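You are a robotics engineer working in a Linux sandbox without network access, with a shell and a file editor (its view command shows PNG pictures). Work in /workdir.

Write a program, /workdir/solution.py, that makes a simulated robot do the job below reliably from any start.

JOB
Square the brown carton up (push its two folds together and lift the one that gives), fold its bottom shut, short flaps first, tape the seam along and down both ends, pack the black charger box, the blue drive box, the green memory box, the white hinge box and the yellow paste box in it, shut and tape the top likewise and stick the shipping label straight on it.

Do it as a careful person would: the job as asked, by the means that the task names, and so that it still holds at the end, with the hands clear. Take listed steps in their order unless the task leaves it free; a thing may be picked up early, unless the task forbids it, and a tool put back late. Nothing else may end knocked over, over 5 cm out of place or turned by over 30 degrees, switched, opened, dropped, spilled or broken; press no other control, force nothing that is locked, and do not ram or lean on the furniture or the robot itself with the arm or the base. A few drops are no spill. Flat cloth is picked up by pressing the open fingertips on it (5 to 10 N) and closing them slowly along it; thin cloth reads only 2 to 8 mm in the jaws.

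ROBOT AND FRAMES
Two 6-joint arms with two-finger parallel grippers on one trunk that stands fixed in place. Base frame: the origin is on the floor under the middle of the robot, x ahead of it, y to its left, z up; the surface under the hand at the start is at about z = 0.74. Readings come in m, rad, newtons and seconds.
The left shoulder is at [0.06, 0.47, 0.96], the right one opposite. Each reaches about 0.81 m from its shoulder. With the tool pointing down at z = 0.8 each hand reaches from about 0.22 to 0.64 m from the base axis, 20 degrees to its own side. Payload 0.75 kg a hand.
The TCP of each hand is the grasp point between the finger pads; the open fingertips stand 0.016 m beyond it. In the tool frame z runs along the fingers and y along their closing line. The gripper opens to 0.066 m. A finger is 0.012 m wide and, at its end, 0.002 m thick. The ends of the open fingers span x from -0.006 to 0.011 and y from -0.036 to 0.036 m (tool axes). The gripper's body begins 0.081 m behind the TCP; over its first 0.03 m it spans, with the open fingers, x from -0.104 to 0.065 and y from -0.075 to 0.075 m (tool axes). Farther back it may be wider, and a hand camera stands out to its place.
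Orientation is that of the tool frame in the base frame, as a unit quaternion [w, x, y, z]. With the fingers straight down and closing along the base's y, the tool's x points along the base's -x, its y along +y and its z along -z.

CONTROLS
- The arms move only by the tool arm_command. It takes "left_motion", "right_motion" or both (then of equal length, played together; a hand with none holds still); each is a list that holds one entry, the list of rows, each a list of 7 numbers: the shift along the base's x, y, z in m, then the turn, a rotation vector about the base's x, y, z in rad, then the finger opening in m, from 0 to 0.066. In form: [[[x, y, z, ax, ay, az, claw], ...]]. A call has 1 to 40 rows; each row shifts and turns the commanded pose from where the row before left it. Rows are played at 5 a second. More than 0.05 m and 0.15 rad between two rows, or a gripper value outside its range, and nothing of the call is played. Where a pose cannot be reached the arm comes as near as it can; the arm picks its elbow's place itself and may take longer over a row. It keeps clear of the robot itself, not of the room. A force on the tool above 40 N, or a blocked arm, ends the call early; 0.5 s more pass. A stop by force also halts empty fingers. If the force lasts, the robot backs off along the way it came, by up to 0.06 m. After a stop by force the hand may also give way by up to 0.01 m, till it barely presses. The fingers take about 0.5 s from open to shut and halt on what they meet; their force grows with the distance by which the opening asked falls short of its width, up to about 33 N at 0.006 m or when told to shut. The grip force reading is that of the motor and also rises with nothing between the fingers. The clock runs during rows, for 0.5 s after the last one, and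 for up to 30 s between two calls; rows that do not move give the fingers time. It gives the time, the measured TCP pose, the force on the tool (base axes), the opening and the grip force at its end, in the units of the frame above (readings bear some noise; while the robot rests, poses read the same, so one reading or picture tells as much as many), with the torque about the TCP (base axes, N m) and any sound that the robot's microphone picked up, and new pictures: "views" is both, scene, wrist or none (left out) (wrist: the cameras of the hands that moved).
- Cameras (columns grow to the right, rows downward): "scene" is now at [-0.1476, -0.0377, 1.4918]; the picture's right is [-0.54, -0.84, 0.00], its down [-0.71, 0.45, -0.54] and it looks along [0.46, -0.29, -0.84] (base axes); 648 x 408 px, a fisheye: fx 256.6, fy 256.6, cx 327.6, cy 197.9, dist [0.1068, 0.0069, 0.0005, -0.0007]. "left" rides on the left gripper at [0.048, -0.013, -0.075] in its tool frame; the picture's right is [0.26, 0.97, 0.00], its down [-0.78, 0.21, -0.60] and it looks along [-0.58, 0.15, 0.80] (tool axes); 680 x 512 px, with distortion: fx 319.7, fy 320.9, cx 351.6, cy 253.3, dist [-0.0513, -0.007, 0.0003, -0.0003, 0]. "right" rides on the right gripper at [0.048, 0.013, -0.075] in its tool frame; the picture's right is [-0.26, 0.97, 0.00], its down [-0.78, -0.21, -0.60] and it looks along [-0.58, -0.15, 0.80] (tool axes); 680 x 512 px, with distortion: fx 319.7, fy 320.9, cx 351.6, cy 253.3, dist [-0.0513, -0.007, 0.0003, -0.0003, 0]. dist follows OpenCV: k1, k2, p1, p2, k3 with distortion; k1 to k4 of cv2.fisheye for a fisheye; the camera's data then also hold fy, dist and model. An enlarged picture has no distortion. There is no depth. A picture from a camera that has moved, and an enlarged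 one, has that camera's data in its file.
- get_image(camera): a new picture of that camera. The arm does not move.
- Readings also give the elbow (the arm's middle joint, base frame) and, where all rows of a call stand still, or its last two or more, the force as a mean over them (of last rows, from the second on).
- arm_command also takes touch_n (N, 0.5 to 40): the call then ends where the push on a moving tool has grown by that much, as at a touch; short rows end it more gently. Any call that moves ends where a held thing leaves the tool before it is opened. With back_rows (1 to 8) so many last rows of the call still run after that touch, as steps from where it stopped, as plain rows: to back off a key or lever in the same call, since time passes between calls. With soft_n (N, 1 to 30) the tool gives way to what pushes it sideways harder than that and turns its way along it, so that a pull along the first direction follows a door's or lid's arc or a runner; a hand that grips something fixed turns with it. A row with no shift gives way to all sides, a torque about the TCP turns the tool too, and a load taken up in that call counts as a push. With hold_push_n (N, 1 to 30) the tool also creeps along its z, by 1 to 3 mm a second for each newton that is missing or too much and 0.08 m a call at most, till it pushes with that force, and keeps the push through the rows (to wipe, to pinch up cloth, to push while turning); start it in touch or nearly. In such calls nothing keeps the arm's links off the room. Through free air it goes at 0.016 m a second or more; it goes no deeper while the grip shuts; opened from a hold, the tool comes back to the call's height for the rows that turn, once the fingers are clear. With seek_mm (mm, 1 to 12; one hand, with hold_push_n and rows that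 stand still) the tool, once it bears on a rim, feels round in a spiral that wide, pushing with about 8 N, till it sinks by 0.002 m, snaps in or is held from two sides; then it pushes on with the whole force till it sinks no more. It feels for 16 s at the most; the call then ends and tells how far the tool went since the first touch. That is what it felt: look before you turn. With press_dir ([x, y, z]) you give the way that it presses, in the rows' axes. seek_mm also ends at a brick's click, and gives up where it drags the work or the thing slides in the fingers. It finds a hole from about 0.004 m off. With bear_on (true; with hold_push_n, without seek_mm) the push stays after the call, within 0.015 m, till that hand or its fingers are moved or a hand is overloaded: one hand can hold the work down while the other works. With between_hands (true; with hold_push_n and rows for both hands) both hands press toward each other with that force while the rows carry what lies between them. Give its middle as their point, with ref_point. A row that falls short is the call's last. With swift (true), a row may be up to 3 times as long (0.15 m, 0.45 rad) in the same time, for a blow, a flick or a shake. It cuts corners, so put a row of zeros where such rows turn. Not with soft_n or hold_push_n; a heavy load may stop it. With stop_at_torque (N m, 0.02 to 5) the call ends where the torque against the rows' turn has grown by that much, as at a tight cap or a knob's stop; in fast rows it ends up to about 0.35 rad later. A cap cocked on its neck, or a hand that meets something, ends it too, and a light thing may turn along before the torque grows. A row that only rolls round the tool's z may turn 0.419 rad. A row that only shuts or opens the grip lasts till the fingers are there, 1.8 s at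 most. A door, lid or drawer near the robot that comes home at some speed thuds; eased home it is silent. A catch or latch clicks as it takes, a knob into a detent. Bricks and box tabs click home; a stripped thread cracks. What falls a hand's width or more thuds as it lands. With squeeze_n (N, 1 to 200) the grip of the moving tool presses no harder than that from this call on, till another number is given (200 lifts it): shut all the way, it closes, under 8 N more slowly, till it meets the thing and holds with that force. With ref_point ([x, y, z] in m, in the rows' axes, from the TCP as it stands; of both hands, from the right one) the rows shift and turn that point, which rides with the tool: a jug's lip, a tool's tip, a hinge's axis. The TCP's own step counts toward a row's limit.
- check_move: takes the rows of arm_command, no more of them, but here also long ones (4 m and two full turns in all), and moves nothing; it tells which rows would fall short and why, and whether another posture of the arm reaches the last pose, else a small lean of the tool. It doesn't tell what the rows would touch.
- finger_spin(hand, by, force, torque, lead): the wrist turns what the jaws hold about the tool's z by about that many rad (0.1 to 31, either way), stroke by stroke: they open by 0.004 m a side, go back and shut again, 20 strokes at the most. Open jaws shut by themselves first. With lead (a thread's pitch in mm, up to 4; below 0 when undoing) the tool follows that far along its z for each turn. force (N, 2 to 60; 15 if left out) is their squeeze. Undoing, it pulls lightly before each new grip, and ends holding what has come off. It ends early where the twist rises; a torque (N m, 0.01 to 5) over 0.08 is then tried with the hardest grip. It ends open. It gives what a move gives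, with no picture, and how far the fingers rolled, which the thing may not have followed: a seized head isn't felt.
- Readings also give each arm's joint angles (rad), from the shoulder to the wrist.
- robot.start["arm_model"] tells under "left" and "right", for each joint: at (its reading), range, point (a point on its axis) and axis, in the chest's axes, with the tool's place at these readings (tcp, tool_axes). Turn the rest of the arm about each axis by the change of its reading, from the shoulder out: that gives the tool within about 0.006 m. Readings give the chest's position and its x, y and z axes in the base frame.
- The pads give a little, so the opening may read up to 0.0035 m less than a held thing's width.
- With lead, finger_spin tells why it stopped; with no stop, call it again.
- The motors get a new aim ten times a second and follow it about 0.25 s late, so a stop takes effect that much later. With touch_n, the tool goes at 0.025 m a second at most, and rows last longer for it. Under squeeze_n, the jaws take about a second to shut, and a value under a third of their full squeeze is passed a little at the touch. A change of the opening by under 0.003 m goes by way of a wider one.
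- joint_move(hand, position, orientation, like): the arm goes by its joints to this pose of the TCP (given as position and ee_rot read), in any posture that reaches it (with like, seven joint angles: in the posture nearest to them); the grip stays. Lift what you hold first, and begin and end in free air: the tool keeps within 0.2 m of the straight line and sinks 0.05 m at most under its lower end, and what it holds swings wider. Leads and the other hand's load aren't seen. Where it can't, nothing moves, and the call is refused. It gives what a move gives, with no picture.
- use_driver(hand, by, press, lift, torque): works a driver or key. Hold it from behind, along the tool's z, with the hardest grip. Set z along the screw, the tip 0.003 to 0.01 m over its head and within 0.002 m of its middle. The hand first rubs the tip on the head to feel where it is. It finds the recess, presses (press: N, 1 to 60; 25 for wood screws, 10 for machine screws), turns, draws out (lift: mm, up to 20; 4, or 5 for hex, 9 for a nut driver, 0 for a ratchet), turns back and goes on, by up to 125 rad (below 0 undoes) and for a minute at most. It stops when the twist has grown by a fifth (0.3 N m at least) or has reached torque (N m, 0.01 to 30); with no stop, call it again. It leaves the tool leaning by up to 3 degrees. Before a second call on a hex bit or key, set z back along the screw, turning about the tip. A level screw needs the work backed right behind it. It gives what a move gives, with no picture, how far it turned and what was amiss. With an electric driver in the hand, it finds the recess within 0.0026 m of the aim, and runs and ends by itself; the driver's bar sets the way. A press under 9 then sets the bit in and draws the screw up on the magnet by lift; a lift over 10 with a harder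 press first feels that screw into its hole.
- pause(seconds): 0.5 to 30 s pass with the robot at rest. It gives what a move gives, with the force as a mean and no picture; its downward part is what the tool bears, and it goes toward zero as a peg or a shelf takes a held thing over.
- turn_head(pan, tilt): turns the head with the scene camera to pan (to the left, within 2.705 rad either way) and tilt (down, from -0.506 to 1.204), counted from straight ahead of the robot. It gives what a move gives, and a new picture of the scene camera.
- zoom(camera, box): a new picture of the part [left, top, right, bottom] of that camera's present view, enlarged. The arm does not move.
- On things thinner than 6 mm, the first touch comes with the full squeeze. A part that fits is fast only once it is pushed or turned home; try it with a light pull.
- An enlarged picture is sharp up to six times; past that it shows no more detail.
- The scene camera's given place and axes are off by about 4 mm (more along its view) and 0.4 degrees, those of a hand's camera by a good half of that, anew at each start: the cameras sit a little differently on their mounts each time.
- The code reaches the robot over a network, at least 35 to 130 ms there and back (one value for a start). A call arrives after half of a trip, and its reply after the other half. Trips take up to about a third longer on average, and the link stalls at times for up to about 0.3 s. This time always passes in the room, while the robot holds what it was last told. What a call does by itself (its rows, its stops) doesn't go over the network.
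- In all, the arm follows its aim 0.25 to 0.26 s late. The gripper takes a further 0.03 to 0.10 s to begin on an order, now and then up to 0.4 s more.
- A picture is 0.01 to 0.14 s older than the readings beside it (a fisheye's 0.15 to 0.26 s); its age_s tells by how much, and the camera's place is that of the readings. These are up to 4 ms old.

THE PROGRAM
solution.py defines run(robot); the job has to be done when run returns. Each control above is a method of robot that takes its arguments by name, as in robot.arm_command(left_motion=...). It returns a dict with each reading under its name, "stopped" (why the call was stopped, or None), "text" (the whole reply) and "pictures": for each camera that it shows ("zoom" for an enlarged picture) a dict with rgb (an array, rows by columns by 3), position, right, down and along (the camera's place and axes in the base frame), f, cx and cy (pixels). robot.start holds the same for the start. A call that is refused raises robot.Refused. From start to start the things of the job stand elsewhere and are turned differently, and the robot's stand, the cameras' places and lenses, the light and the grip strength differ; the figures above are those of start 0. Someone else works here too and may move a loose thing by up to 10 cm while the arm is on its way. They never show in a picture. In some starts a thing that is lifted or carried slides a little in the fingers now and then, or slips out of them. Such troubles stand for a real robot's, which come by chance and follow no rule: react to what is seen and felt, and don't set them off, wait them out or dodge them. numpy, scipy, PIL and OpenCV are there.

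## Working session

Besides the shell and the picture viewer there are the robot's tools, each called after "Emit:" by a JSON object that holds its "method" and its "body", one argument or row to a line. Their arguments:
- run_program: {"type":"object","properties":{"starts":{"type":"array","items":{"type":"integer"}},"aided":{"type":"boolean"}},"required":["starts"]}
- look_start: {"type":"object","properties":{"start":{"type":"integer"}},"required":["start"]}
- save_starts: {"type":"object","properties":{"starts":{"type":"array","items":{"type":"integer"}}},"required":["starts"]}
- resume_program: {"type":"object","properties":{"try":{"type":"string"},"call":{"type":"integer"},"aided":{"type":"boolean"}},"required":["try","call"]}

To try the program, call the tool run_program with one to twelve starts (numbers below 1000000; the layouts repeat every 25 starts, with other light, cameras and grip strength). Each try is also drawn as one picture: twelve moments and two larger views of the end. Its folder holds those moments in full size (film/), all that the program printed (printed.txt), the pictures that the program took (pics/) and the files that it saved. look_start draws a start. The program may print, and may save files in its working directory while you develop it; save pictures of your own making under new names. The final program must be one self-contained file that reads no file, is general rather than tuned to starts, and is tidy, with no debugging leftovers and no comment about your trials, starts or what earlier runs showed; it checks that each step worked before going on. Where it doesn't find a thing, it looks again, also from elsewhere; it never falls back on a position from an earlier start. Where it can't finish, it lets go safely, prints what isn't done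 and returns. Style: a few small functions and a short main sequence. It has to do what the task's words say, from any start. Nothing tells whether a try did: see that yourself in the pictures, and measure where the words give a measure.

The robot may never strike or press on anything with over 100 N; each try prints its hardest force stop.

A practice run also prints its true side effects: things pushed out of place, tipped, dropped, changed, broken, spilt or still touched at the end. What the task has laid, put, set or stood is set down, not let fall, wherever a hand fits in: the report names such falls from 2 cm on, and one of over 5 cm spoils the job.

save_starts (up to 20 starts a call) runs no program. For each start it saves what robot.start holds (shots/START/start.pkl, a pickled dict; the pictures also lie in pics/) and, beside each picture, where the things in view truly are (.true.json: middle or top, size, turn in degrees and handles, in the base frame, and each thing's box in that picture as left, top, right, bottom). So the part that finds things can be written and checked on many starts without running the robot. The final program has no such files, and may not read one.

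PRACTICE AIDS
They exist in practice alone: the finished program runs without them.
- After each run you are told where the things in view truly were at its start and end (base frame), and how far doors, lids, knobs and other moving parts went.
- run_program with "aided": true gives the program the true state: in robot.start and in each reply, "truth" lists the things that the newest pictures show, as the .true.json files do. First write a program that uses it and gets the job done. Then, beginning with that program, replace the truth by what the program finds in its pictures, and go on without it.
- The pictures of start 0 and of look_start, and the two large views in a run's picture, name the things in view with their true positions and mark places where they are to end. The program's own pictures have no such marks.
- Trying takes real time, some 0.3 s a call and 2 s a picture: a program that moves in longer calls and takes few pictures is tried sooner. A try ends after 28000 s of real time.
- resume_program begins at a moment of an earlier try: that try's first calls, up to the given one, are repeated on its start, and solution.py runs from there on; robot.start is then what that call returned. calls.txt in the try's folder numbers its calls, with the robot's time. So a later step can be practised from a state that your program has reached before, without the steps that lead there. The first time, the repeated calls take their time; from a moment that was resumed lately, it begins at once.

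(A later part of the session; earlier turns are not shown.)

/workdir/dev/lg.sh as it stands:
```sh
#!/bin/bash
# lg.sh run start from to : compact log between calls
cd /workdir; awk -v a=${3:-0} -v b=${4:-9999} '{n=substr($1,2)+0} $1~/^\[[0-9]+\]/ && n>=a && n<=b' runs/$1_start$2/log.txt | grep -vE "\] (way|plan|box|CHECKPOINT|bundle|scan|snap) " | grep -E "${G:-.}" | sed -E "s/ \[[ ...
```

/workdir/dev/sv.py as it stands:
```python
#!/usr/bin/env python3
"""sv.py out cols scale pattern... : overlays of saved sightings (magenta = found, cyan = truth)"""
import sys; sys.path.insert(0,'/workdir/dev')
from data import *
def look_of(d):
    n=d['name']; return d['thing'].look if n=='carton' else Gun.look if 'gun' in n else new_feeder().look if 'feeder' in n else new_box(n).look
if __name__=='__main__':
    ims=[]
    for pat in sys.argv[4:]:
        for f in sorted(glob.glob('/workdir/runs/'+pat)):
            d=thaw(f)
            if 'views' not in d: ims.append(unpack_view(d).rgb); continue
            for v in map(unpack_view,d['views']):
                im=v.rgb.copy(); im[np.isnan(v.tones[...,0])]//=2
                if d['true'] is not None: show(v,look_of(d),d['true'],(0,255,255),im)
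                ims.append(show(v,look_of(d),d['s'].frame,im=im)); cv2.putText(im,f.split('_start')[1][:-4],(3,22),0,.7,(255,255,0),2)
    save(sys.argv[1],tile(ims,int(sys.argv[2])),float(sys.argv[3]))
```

```bash
cd /workdir && awk '{n=substr($1,2)+0} n>=262 && n<=285' runs/074_start79/log.txt | grep -v "plan plan_\|\] way" | cut -c1-200 | head -50;  awk '{n=substr($1,2)+0} n>=610 && n<=634' runs/074_start90/log.txt | grep -v "plan plan_" | cut -c1-250
```

```text
[262] t614  R p[ 0.348 -0.495  1.119] e[1 0 0] r0.2 F[ 1  0 -2] w65.9  
[263] SEE carton h 0.12 0.49 moved 2 -12 0 0.3 err -1 -1 0 0.9 lean 0.0 {'rtf': -0.0, 'btf': 0.4, 'ftf': 0.6, 'rw': 87.9, 'ltf': -0.0, 'bw': 92.1, 'rbf': 89.9}
[264] SEE green h 0.43 0.64 moved -0 -0 0 0.2 err -1 -0 0 0.3
[265] t621  L p[ 0.528 -0.052  0.823] e[-2 -1  3] r0.3 F[-4  4  1] w23.9 [ 0.9  1.   1.  -0.6  0.5  0.9] 
[266] SEE green l 0.38 0.63 moved -1 0 0 0.4 err -2 -0 0 0.1
[267] t623  L p[ 0.527 -0.053  0.78 ] e[-2 -2  1] r0.4 F[-3  5  3] w23.9  
[268] t625  L p[ 0.528 -0.054  0.775] e[-1 -4  6] r0.6 F[-3  5  4] w23.9  
[269] t628  L p[ 0.489 -0.098  0.824] e[-6 -2  1] r0.7 F[ 4 -8 -2] w23.9 [ 1.   1.   0.9 -0.8  0.5  1.1] 
[270] SEE green l 0.47 0.68 moved 34 47 0 0.2 err -1 0 0 0.4
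[271] SEE green lh 0.47 0.68 moved 34 47 0 0.2 err -1 0 0 0.4
[272] t635  L p[0.349 0.497 1.116] e[ 1 -1  0] r0.3 F[3 0 2] w66.0 [-0.1 -0.3  1.7  0.   1.5 -0.1] 
[273] SEE carton h 0.12 0.50 moved 0 0 0 0.5 err -1 -0 0 0.4 lean 0.0 {'rtf': -0.0, 'btf': 0.4, 'ftf': 0.6, 'rw': 87.9, 'ltf': -0.0, 'bw': 92.1, 'rbf': 89.9}
[274] SEE green h 0.43 0.64 moved -0 -1 0 0.2 err -1 -1 0 0.2
[275] t641  L p[ 0.527 -0.053  0.822] e[-3 -2  2] r0.2 F[-3  5  1] w23.5 [ 0.9  1.   1.  -0.6  0.5  0.9] 
[276] SEE green l 0.39 0.63 moved -1 1 0 0.4 err -2 0 0 0.1
[277] t643  L p[ 0.525 -0.052  0.781] e[-4 -2  2] r0.5 F[-4  5  3] w23.5  
[278] t645  L p[ 0.526 -0.054  0.775] e[-3 -4  6] r0.6 F[-1  1  4] w23.5  
[279] t649  L p[ 0.49  -0.098  0.824] e[-4 -2  1] r0.4 F[ 3 -7 -4] w23.5 [ 1.   1.   0.9 -0.8  0.5  1.1] 
[280] SEE green l 0.43 0.64 moved 34 47 0 0.2 err -1 0 0 0.5
[281] SEE green lh 0.43 0.64 moved 34 47 0 0.2 err -1 0 0 0.5
[282] t656  L p[0.347 0.497 1.117] e[-1 -1  2] r0.3 F[ 3 -1  2] w65.5 [-0.1 -0.4  1.7 -0.   1.6 -0.1] 
[283] SEE carton h 0.12 0.49 moved 0 -0 0 0.6 err -1 -1 0 1.0 lean 0.0 {'rtf': -0.0, 'btf': 0.4, 'ftf': 0.6, 'rw': 87.9, 'ltf': -0.0, 'bw': 92.1, 'rbf': 89.9}
[284] SEE green h 0.42 0.62 moved 0 -1 0 0.2 err -1 -1 0 0.3
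[285] t662  L p[ 0.528 -0.052  0.822] e[-3 -1  2] r0.4 F[-2  4  2] w24.5 [ 0.9  1.   1.  -0.6  0.4  0.9] 
[610] SEE blue h 0.49 0.71 moved -0 -0 0 0.1 err -1 1 0 0.4
[610] way left 0 0.0223 0.0193
[611] t1227  L p[0.452 0.07  0.83 ] e[ 0 -4  2] r0.4 F[-4  5  0] w24.5 [ 0.8  0.8  1.1 -0.   1.1 -0.1] 
[612] SEE blue l 0.19 0.58 moved 1 -0 0 0.2 err 0 0 0 0.2
[613] t1229  L p[0.45  0.071 0.789] e[-3 -2  2] r0.6 F[1 0 2] w24.5  
[614] t1231  L p[0.45  0.072 0.778] e[-4 -1  1] r0.7 F[-2  1  4] w24.6  
[615] t1232  L p[0.45  0.072 0.778] e[-3 -1  4] r0.7 F[-3  4  8] w24.6  
[616] t1236  L p[0.43  0.006 0.829] e[-2 -2  3] r0.5 F[ 0  0 -2] w24.5 [ 0.9  0.8  1.1 -0.1  0.9 -0. ] 
[617] SEE blue l 0.19 0.58 moved 5 6 0 0.2 err -1 1 0 0.4
[617] way left 0 0.0347 0.025
[618] t1240  L p[0.343 0.496 1.115] e[-2  0  0] r0.3 F[3 0 2] w65.9 [-0.1 -0.4  1.8  0.   1.6 -0.1] 
[619] SEE carton h 0.12 0.51 moved -0 -0 0 0.0 err -3 1 0 0.6 lean 0.0 {'rtf': -0.0, 'ftf': 0.8, 'btf': 0.5, 'rw': 89.0, 'ltf': -0.0, 'rbf': 89.9}
[620] SEE blue h 0.49 0.71 moved 0 -1 0 0.1 err -1 0 0 0.3
[620] way right 0 0.0424 0.025
[621] t1246  R p[0.43  0.009 0.833] e[-2  2 -2] r0.1 F[-5 -6  1] w65.5 [ 0.8  1.   0.7  0.4  1.3 -1.5] 
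[622] SEE blue r 0.23 0.62 moved -0 1 0 0.0 err -1 1 0 0.3
[623] t1249  R p[0.429 0.008 0.76 ] e[-3  1  0] r0.4 F[-7 -7  3] w65.4  
[624] t1251  R p[0.43  0.009 0.76 ] e[-2  1  0] r0.3 F[-2 -2  3] w50.4  {'squeeze_n': 200}
[625] t1252  R p[0.431 0.009 0.838] e[-1  1  3] r0.5 F[ 3  3 -2] w50.4  
[625] way right 0 0.0293 0.025
[626] t1256  R p[0.503 0.015 1.112] e[-1  2  1] r0.6 F[ 5  4 -3] w50.4 [ 0.7  0.4  1.4  1.4  0.3 -1.8] 
[627] t1257  L p[0.342 0.496 1.114] e[-3  1 -1] r0.3 F[1 0 2] w65.9 [-0.1 -0.4  1.8  0.   1.6 -0.1] R p[0.51  0.    1.116] e[-1  4 -4] r0.7 F[ 4  3 -1] w50.4 [ 0.7  0.4  1.4  1.6  0.2 -1.9] 
[627] way right 0 0.035 0.025
[628] t1258  R p[0.515 0.022 1.127] e[ -7 133  -3] r32.6 F[-3 -3  0] w50.4  
[629] t1259  L p[0.342 0.497 1.114] e[-3  1 -1] r0.3 F[1 0 1] w65.9 [-0.1 -0.4  1.8  0.   1.6 -0.1] R p[0.507 0.015 1.106] e[ 3  2 -5] r0.2 F[ 4  4 -2] w50.4 [ 0.7  0.4  1.4  1.5  0.3 -1.9] 
[630] t1263  R p[0.435 0.006 0.836] e[ 2 -1  1] r0.2 F[-3 -3  0] w50.4 [ 0.8  1.   0.7  0.4  1.3 -1.5] 
[631] t1266  R p[0.431 0.006 0.76 ] e[-1 -1  0] r0.5 F[-5 -6  2] w50.4  
[632] t1268  R p[0.432 0.007 0.76 ] e[0 0 0] r0.3 F[-1 -1  1] w63.6  {'squeeze_n': 200}
[632] TROUBLE the robot refused a call (it found no way there; nothing moved)
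[633] t1268  L p[0.341 0.497 1.114] e[-3  1 -1] r0.3 F[ 0 -1  1] w65.9 [-0.1 -0.4  1.8  0.   1.6 -0.1] R p[0.431 0.007 0.761] e[-1 -1  1] r0.3 F[-4 -4 -1] w63.6 [ 0.8  1.1  0.7  0.4  1.2 -1.5] 
[634] t1270  R p[0.432 0.007 0.761] e[0 0 1] r0.2 F[-2 -2  0] w63.6  {'squeeze_n': 200}
```

```bash
cd /workdir && grep -h "out of reach" runs/074_start82/log.txt | head -1 | cut -c150-600; grep -n "^\[251\]" runs/074_start82/calls.txt | head -2; sed -n '251p' runs/074_start82/calls.txt | cut -c1-400; for s in 89 97 75 77; do echo == $s; grep -B2 -A1 "force on the tool\|stopped\|blocked" runs/074_start$s/log.txt | grep -v "plan \|way " | cut -c1-260 | head -12; done; W=170 dev/lg.sh 074 82 215 239
```

```text
 reach, approached as far as the arm can: row 2 (row 2: the arm would meet the robot's body; short by 0.006 m and 0.0 rad)
251 587.3 s arm_command
== 89
[216] t573  L p[ 0.367 -0.069  0.882] e[-1  3  1] r0.3 F[-3  3  2] w59.5  R p[ 0.618 -0.255  0.886] e[-2  0  0] r0.1 F[2 0 2] w0.0  
[217] t575  L p[ 0.384 -0.083  0.883] e[-1  0  1] r0.4 F[-12  11   4] w59.5  R p[ 0.606 -0.245  0.889] e[ 2 -1  3] r0.7 F[ 9 -6 -3] w0.0  
[218] t581  L p[ 0.363 -0.08   0.877] e[ 8  4 18] r0.8 F[ 3 -3 -2] w59.6 [ 1.   0.7  1.7 -0.8 -0.6  0.5] R p[ 0.406 -0.355  0.893] e[11 -3 34] r5.6 F[2 1 4] w0.0 [-0.1  0.3  2.7 -0.8 -1.2 -1.2]  stopped in row 26 (right hand): the force on the tool passed its 
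[219] t582  L p[ 0.363 -0.08   0.876] e[ 8  4 18] r0.9 F[ 2 -3 -2] w59.6 [ 1.   0.7  1.7 -0.8 -0.6  0.5] R p[ 0.406 -0.354  0.893] e[0 0 0] r0.2 F[1 0 1] w0.0 [-0.1  0.3  2.7 -0.8 -1.2 -1.2] 
--
[246] t631  L p[ 0.357 -0.065  0.855] e[1 2 2] r0.3 F[-5 13  2] w59.8  R p[ 0.414 -0.335  0.863] e[ 1 -1  1] r0.7 F[ 4 -8  0] w0.0  
[247] t637  L p[ 0.343 -0.165  0.829] e[20  5  7] r1.9 F[-1 17  7] w60.4 [ 1.1  1.   1.1 -1.7 -0.4  1.4] R p[ 0.317 -0.441  0.83 ] e[2 0 7] r1.7 F[-13 -12  31] w0.0 [-0.6  0.3  2.7 -1.5 -1.  -0.8] 
[248] t638  L p[ 0.344 -0.165  0.828] e[21  6 26] r1.9 F[ 0  0 -1] w59.4  R p[ 0.317 -0.442  0.83 ] e[ 2 -1 27] r2.9 F[-3 -2  2] w14.0   stopped in row 2 (right hand): the force on the tool passed its limit at 56 N (the readings are from after the stop); the c
[249] t639  L p[ 0.344 -0.165  0.828] e[21  6 26] r1.9 F[ 0  0 -1] w59.8 [ 1.1  1.   1.1 -1.7 -0.4  1.4] R p[ 0.317 -0.441  0.83 ] e[0 0 0] r0.3 F[1 0 1] w0.0 [-0.6  0.3  2.7 -1.5 -1.  -0.8] 
== 97
[224] t537  L p[ 0.368 -0.059  0.853] e[-1  0  0] r0.3 F[-2  3  2] w59.9  R p[ 0.42  -0.368  0.862] e[1 0 0] r0.1 F[ 0 -1  2] w0.0  
[225] t539  L p[ 0.372 -0.078  0.856] e[0 0 2] r0.4 F[-4 11  3] w60.1  R p[ 0.417 -0.35   0.863] e[ 2 -2  1] r0.6 F[ 3 -9 -2] w0.0  
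[226] t546  L p[ 0.371 -0.163  0.827] e[9 6 5] r1.3 F[ 4 -4 -4] w60.0 [ 1.   1.   1.  -1.8 -0.5  1.5] R p[ 0.355 -0.441  0.849] e[ 5 -1 26] r4.7 F[0 0 5] w0.0 [-0.5  0.2  2.7 -1.5 -1.  -0.7]  stopped in row 29 (right hand): the force on the tool passed its lim
[227] t547  L p[ 0.368 -0.164  0.827] e[7 5 5] r1.3 F[ 3 -5 -3] w60.0 [ 1.   1.   1.  -1.8 -0.5  1.5] R p[ 0.356 -0.442  0.851] e[ 1 -1  2] r0.5 F[ 1 -1  1] w0.0 [-0.5  0.2  2.7 -1.5 -1.  -0.7] 
== 75
[204] t510  L p[ 0.333 -0.135  0.881] e[ 1  1 -1] r0.3 F[-2  4  2] w60.1  R p[ 0.595 -0.3    0.886] e[0 1 0] r0.3 F[2 0 2] w0.3  
[205] t512  L p[ 0.348 -0.146  0.882] e[-1  0  1] r0.2 F[-10  11   3] w59.9  R p[ 0.58  -0.292  0.889] e[ 3 -1  3] r0.8 F[14 -5 -2] w0.3  
[206] t518  L p[ 0.402 -0.082  0.872] e[ 3  3 10] r0.5 F[ 3 -2 -2] w60.1 [ 0.8  0.8  1.3 -1.7 -0.6  1.4] R p[ 0.406 -0.357  0.893] e[12 -3 35] r6.3 F[3 0 1] w0.3 [ 0.1  0.3  2.8 -0.5 -1.3 -1.3]  stopped in row 26 (right hand): the force on the tool passed its 
[207] t519  L p[ 0.402 -0.082  0.872] e[ 3  3 11] r0.5 F[ 3 -2 -4] w60.1 [ 0.8  0.8  1.3 -1.7 -0.6  1.4] R p[ 0.406 -0.357  0.893] e[0 0 0] r0.2 F[0 0 0] w0.3 [ 0.1  0.3  2.8 -0.5 -1.3 -1.3] 
== 77
[208] t498  L p[ 0.339 -0.137  0.881] e[2 2 0] r0.2 F[-2  4  2] w60.0  R p[ 0.605 -0.293  0.887] e[-2  0  0] r0.4 F[ 9  0 -2] w0.0  
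[209] t500  L p[ 0.354 -0.148  0.883] e[-1  0  1] r0.5 F[-9  7  2] w59.7  R p[ 0.591 -0.287  0.888] e[ 2 -3  2] r0.9 F[ 8 -4 -1] w0.0  
[210] t506  L p[ 0.409 -0.079  0.871] e[7 5 9] r0.5 F[ 1 -2 -2] w60.2 [ 0.8  0.8  1.3 -1.7 -0.6  1.4] R p[ 0.402 -0.354  0.894] e[12 -1 35] r6.5 F[2 1 2] w0.0 [ 0.1  0.3  2.7 -0.4 -1.2 -1.3]  stopped in row 26 (right hand): the force on the tool passed its lim
[211] t507  L p[ 0.409 -0.079  0.871] e[6 5 9] r0.5 F[ 1 -1 -3] w60.2 [ 0.8  0.8  1.3 -1.7 -0.6  1.4] R p[ 0.402 -0.354  0.894] e[0 0 0] r0.2 F[ 1  0 -1] w0.0 [ 0.1  0.3  2.7 -0.4 -1.2 -1.3] 
[215] t475 R p[.556 -.301 1.096] e[0 -2 0] F[-6 -3 -4] w65.7 
[217] t481 R p[.344 -.499 1.116] e[-1 -3 -1] F[3 0 2] w65.7 
[217] orange [31. 28. 27. 26. 26. 26. 26. 26. 27. 27. 29. 30. nan nan 43. 41.]
[218] STEP 5 lay it down
[219] SEE carton h .10 .44 moved 3 -1 0 .2 err ? lean .0 {fbf: 90.0, rbf: 91.9, lbf: 90.7}
[219] room .2391
[220] t492 R p[.661 -.555 1.23 ] e[-1 -3 -1] F[-5 0 1] w.1 
[221] t494 L p[.344 .495 1.115] e[-1 -1 -2] F[2 0 1] w66.4 R p[.715 -.467 1.226] e[-3 -2 5] F[-6 -1 -1] w.1 
[222] t498 R p[.608 -.322 .932] e[0 0 1] F[-10 -1 0] w.1 
[223] t503 L p[.529 .19 1.152] e[-1 -1 1] F[-4 3 0] w60.0 
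[224] t504 L p[.481 .062 1.169] e[-1 3 6] F[-1 2 1] w60.0 R p[.608 -.321 .932] e[-1 0 1] F[-6 -1 0] w.1 
[225] t508 L p[.312 -.115 .921] e[-2 0 -1] F[-1 4 2] w60.0 
[227] SEE carton rh .11 .43 moved 2 -1 0 1.3 err 1 -3 0 .4 lean .0 {lw: 87.9, rw: 87.9, rbf: 91.9, lbf: 90.7, ltf: -.0, rtf: -.0, fbf: 90.0, bbf: 90.3}
[228] t512 L p[.335 -.132 .882] e[1 1 0] F[-1 5 2] w60.0 R p[.591 -.306 .89 ] e[-1 1 -1] F[7 -1 -1] w.1 
[229] t513 L p[.347 -.144 .882] e[-4 -1 1] F[-11 12 3] w60.2 R p[.577 -.299 .892] e[2 -3 1] F[13 -6 -2] w.1 
[230] t519 L p[.373 -.085 .854] e[-1 2 -5] F[-6 13 2] w60.3 R p[.419 -.355 .863] e[1 -2 0] F[3 -8 2] w.1 
[231] t521 L p[.375 -.086 .839] e[1 1 1] F[-6 9 4] w60.1 R p[.42 -.357 .845] e[2 -3 2] F[3 -3 4] w.1 
[232] t523 L p[.365 -.048 .879] e[-1 -1 0] F[2 -4 -3] w59.8 R p[.425 -.393 .882] e[-1 0 -1] F[-1 1 -2] w.1 
[233] t525 L p[.497 .057 .93 ] e[0 2 -1] F[0 -2 -2] w66.0 
[234] t526 L p[.565 .221 .981] e[-2 -1 -9] F[1 0 -3] w66.0 R p[.426 -.393 .883] e[0 0 0] F[0 0 -2] w.1 
[235] t530 L p[.345 .496 1.117] e[-1 0 1] F[0 -1 -2] w66.0 
[236] t532 R p[.516 -.504 .956] e[0 0 0] F[0 0 -3] w65.8 
[237] t534 L p[.345 .496 1.118] e[-1 0 2] F[1 -1 -2] w66.0 R p[.507 -.581 1.009] e[-2 -1 -8] F[0 -1 -3] w65.8 
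[238] t538 R p[.345 -.497 1.117] e[0 0 0] F[0 0 -2] w65.8 
[239] SEE carton h .09 .49 moved -27 2 0 14.2 err -1 3 0 .1 lean .0 {rtf: -.0, ftf: 1.6, rw: 87.9, rbf: 90.0}
```

```bash
cd /workdir && python3 dev/sv.py a 2 0.9 '074_start79/264_see*' '074_start79/266_see*' '074_start82/239_see*' '074_start79/270_see*'; grep "plan plan_drag" runs/074_start79/log.txt | awk '{n=substr($1,2)+0} n==264' | tail -3
```

```text
[264] plan plan_drag.<locals>.run left 0.165 {'point': array([-0.03 ,  0.005,  0.009]), 'extra': 5, 'swing': 18}
```

View /workdir/tmp/a.png

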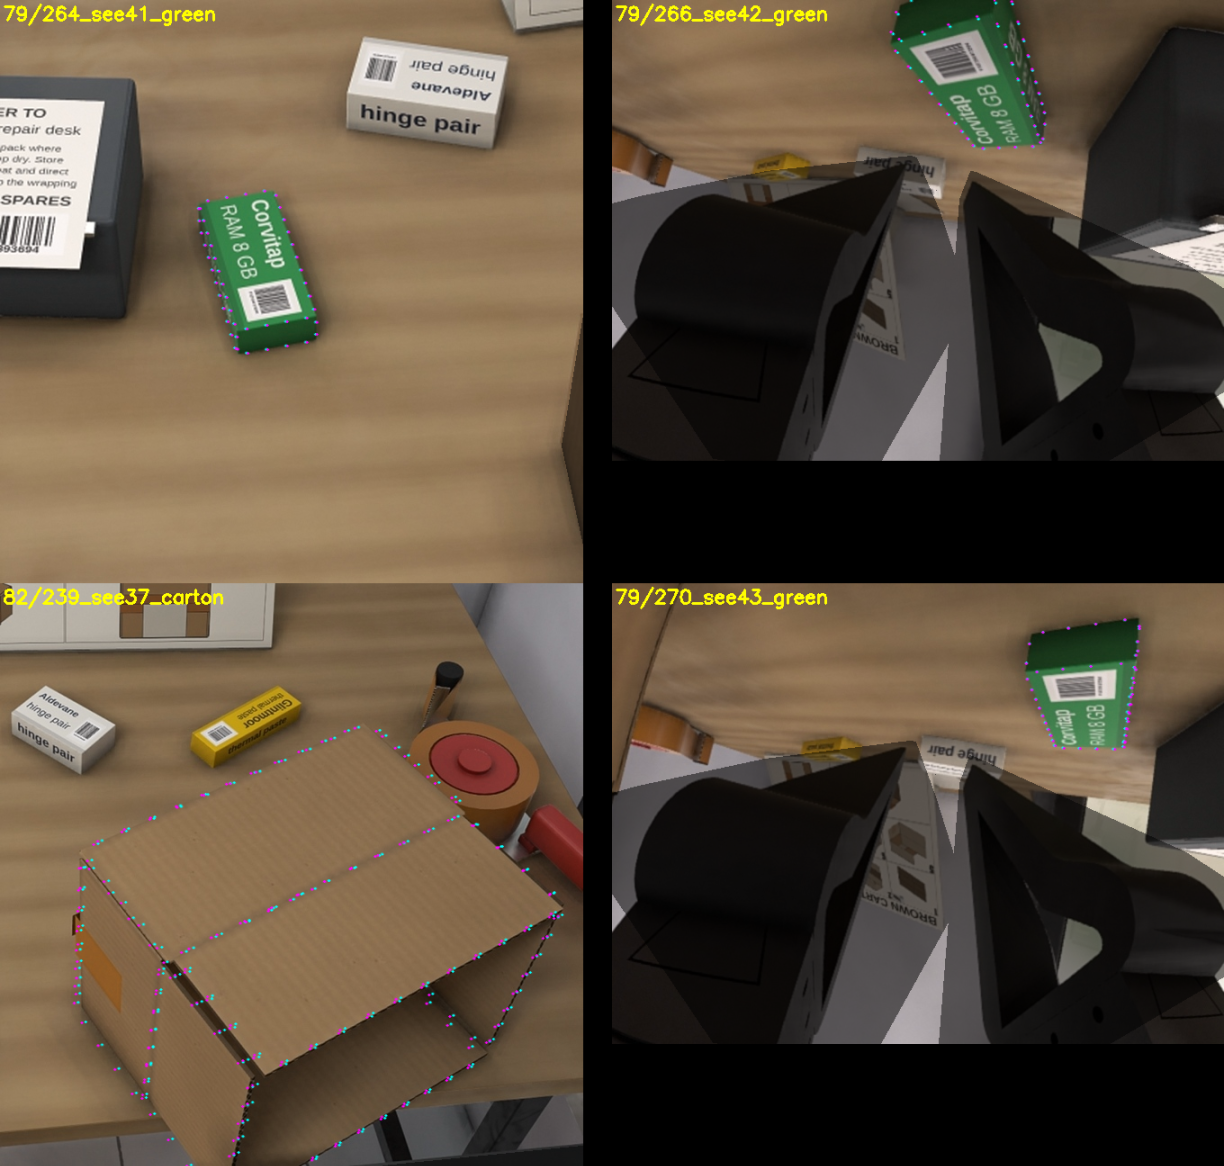

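```bash
cd /workdir && ls && wc -l src/* dev/*.py && cat src/10_geometry.py
```

```text
dev
pics
runs
shots
solution.py
src
start0
tmp
   233 src/10_geometry.py
   450 src/20_robot.py
   138 src/30_calibrate.py
   115 src/35_seeing.py
   157 src/40_things.py
   243 src/50_finding.py
   364 src/60_carton.py
   334 src/65_pack.py
   280 src/70_tape.py
   128 src/75_label.py
    83 src/90_main.py
     2 dev/batch.py
     9 dev/build.py
    23 dev/calib_start.py
    65 dev/calx.py
  2525 dev/core.py
    63 dev/data.py
     7 dev/dry.py
    47 dev/dv.py
     2 dev/e.py
     9 dev/ed.py
    47 dev/exp1.py
    44 dev/fiterr.py
   105 dev/harness.py
    30 dev/kin.py
    46 dev/lib0.py
    21 dev/lint.py
    30 dev/maps.py
    13 dev/mont.py
    39 dev/pickposes.py
    83 dev/sfm.py
    77 dev/sim.py
    17 dev/sv.py
    50 dev/truthsense.py
  5879 total
import collections
import contextlib
import dataclasses
import functools
import itertools

import cv2
import numpy as np
from scipy import ndimage, optimize, sparse, spatial
from scipy.spatial.transform import Rotation

cv2.setNumThreads(1)

DEG = np.pi / 180
X, Y, Z = np.eye(3)
TABLE = 0.74
OPEN = 0.066
TIP = 0.016
HANDS = ("left", "right")


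class Failed(Exception):
    """A step could not be done."""


class Slipped(Failed):
    """A held thing has left the fingers."""


# ---------------------------------------------------------------- geometry

def unit(v):
    v = np.asarray(v, float)
    return v / np.linalg.norm(v, axis=-1, keepdims=True)


def turn(vector):
    """Rotation matrices of rotation vectors."""
    vector = np.array(vector, float)
    return Rotation.from_rotvec(vector.reshape(-1, 3)).as_matrix().reshape(vector.shape + (3,))


def turn_vector(matrix):
    return Rotation.from_matrix(np.array(matrix).reshape(-1, 3, 3)).as_rotvec().reshape(matrix.shape[:-1])


def pose(position=(0, 0, 0), rotation=np.eye(3)):
    result = np.zeros(np.broadcast_shapes(np.shape(position)[:-1], rotation.shape[:-2]) + (4, 4))
    result[..., :3, :3], result[..., :3, 3], result[..., 3, 3] = rotation, position, 1
    return result


def level(x, y, z, angle):
    """An upright frame, turned by an angle."""
    return pose([x, y, z], turn(angle * Z))


def inverse(frame):
    return pose(-frame[:3, :3].T @ frame[:3, 3], frame[:3, :3].T)


def place(frame, points):
    """Points given in a frame, or in each of many, in that frame's parent."""
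    moved = np.asarray(points, float) @ frame[..., :3, :3].swapaxes(-1, -2)
    return moved + (frame[..., None, :3, 3] if np.ndim(points) > 1 else frame[..., :3, 3])


def shifted(frame, shift):
    return pose(frame[:3, 3] + shift, frame[:3, :3])


def turned(frame, vector, about):
    rotation = turn(vector)
    return pose(about + rotation @ (frame[:3, 3] - about), rotation @ frame[:3, :3])


def gap(a, b):
    """Shift and turn that lead from pose a to pose b."""
    return np.concatenate([b[..., :3, 3] - a[..., :3, 3], turn_vector(b[..., :3, :3] @ a[..., :3, :3].swapaxes(-1, -2))], -1)


def nudged(frame, step):
    return pose(frame[..., :3, 3] + step[..., :3], turn(step[..., 3:]) @ frame[..., :3, :3])


def aim(along, closing):
    """Tool axes with the fingers along one direction, closing as nearly as can be along another."""
    z = unit(along)
    x = unit(np.cross(closing, z))
    return np.c_[x, np.cross(z, x), z]


def fingertips(point, axes, aside=0.0):
    """The tool pose with the fingers' end at a point, or that place on its end which lies so far along the closing line."""
    return pose(point - axes @ [0, aside, TIP], axes)


def heading(angle):
    return np.array([np.cos(angle), np.sin(angle), 0.0])


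def bearing(v):
    return np.arctan2(v[..., 1], v[..., 0])


def wrap(angle, period=2 * np.pi):
    return (angle + period / 2) % period - period / 2


def lattice(low, high, counts):
    """Points that fill a box evenly."""
    return np.array(list(itertools.product(*map(np.linspace, low, high, counts))))


def block(centre, half):
    """Corners of a box."""
    return lattice(np.subtract(centre, half), np.add(centre, half), (2, 2, 2))


def ring(middle, radius, count=12, begin=0.0):
    """Points round a level circle."""
    angles = begin + np.arange(count) * 2 * np.pi / count
    return middle + radius * np.c_[np.cos(angles), np.sin(angles), 0 * angles]


class Solid:
    """A box with its frame at its middle, and what it looks like."""

    def __init__(self, frame, half, look=None):
        self.frame, self.half, self.look = frame, np.array(half, float), look

    @property
    def middle(self):
        return self.frame[:3, 3]

    @property
    def corners(self):
        return place(self.frame, block(0, self.half))

    def distance(self, points):
        beyond = np.abs(place(inverse(self.frame), points)) - self.half
        return np.linalg.norm(np.maximum(beyond, 0), axis=-1) + np.minimum(beyond.max(-1), 0)

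    def hides(self, eye, points):
        """Whether it stands between an eye and points."""
        begin, ends = place(inverse(self.frame), eye), place(inverse(self.frame), points)
        shares = np.array([(side * (self.half - 0.0008) - begin) / (ends - begin + 1e-9) for side in (-1, 1)])
        return np.maximum(shares.min(0).max(-1), 0) < np.minimum(shares.max(0).min(-1), 1)

    def edges(self, step):
        """Pairs of points a millimetre apart along its edges."""
        ends = [(a, b) for a, b in itertools.combinations(block(0, self.half), 2) if (a != b).sum() == 1]
        points = [[a + (b - a) * (k + 0.5) / count + shift * unit(b - a) for shift in (0, 0.001)] for a, b in ends
                  for count in [round(np.linalg.norm(b - a) / step)] for k in range(count)]
        return place(self.frame, points)


class Disc(Solid):
    """A flat round face."""

    def __init__(self, middle, radius):
        super().__init__(pose(middle), [0.8 * radius, 0.8 * radius, 0.001])
        self.radius = radius

    def edges(self, step):
        return np.stack([ring(self.middle, self.radius, 32, shift / self.radius) for shift in (0, 0.001)], 1)


class View:
    """A picture with its lens and its camera's pose."""

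    def __init__(self, picture):
        self.rgb = np.ascontiguousarray(picture["rgb"])
        self.model = picture.get("model")
        self.dist = np.array(picture["dist"], float) if self.model else np.zeros(5)
        self.focal = np.array([picture["f"], picture.get("fy", picture["f"])], float)
        self.centre = np.array([picture["cx"], picture["cy"]], float)
        axes = Rotation.from_matrix(np.c_[picture["right"], picture["down"], picture["along"]])
        self.told = pose(picture["position"], axes.as_matrix())
        self.pose, self.balance, self.blind = self.told, 0, []

    @property
    def eye(self):
        return self.pose[:3, 3]

    def pixels(self, points):
        local = place(inverse(self.pose), points)
        flat = local[..., :2] / np.maximum(local[..., 2:], 1e-3)
        r2, k = (flat ** 2).sum(-1, keepdims=True) + 1e-12, self.dist
        if self.model == "fisheye":
            a = np.arctan(np.sqrt(r2))
            flat = flat * a * (1 + k[0] * a ** 2 + k[1] * a ** 4 + k[2] * a ** 6 + k[3] * a ** 8) / np.sqrt(r2)
        else:
            r2 = np.minimum(r2, 3.0)
            flat = flat * (1 + k[0] * r2 + k[1] * r2 ** 2)
        return flat * self.focal + self.centre

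    def slopes(self, pixels):
        """Undistorted picture coordinates at unit depth."""
        flat = ((np.asarray(pixels, float) - self.centre) / self.focal).reshape(-1, 1, 2)
        undo = cv2.fisheye.undistortPoints if self.model == "fisheye" else cv2.undistortPoints
        return undo(flat, np.eye(3), self.dist).reshape(np.shape(pixels))

    def rays(self, pixels):
        flat = self.slopes(pixels)
        return unit(np.concatenate([flat, np.ones_like(flat[..., :1])], -1) @ self.pose[:3, :3].T)

    def shows(self, points, margin=2):
        pixels = self.pixels(points)
        inside = (pixels > margin) & (pixels < np.array(self.rgb.shape[1::-1]) - 1 - margin)
        return inside.all(-1) & (place(inverse(self.pose), points)[..., 2] > 0.02)

    def sample(self, points, image=None):
        """The picture's values at a two-dimensional array of points."""
        pixels = self.pixels(points).astype(np.float32)
        return cv2.remap(self.rgb if image is None else image, pixels, None, cv2.INTER_LINEAR)

    def tones(self):
        """Lightness, red over green and green over blue, as logarithms, against the table's; unknown where blind."""
        logs = np.log(cv2.GaussianBlur(self.rgb.astype(np.float32), (0, 0), 1) + 4)
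        tones = logs @ np.float32([[1 / 3, 1, 0], [1 / 3, -1, 1], [1 / 3, 0, -1]]) - np.float32(self.balance)
        for points in self.blind:
            self.hide(points, tones)
        return tones

    def hide(self, points, tones=None):
        """Make the part of the picture that these points span unknown."""
        outline = cv2.convexHull(self.pixels(points).astype(np.int32))
        cv2.fillConvexPoly(self.tones if tones is None else tones, outline, (np.nan,) * 3)

    def tones_at(self, pixels):
        return cv2.remap(self.tones, pixels.astype(np.float32), None, cv2.INTER_LINEAR, borderValue=(np.nan,) * 3)
```

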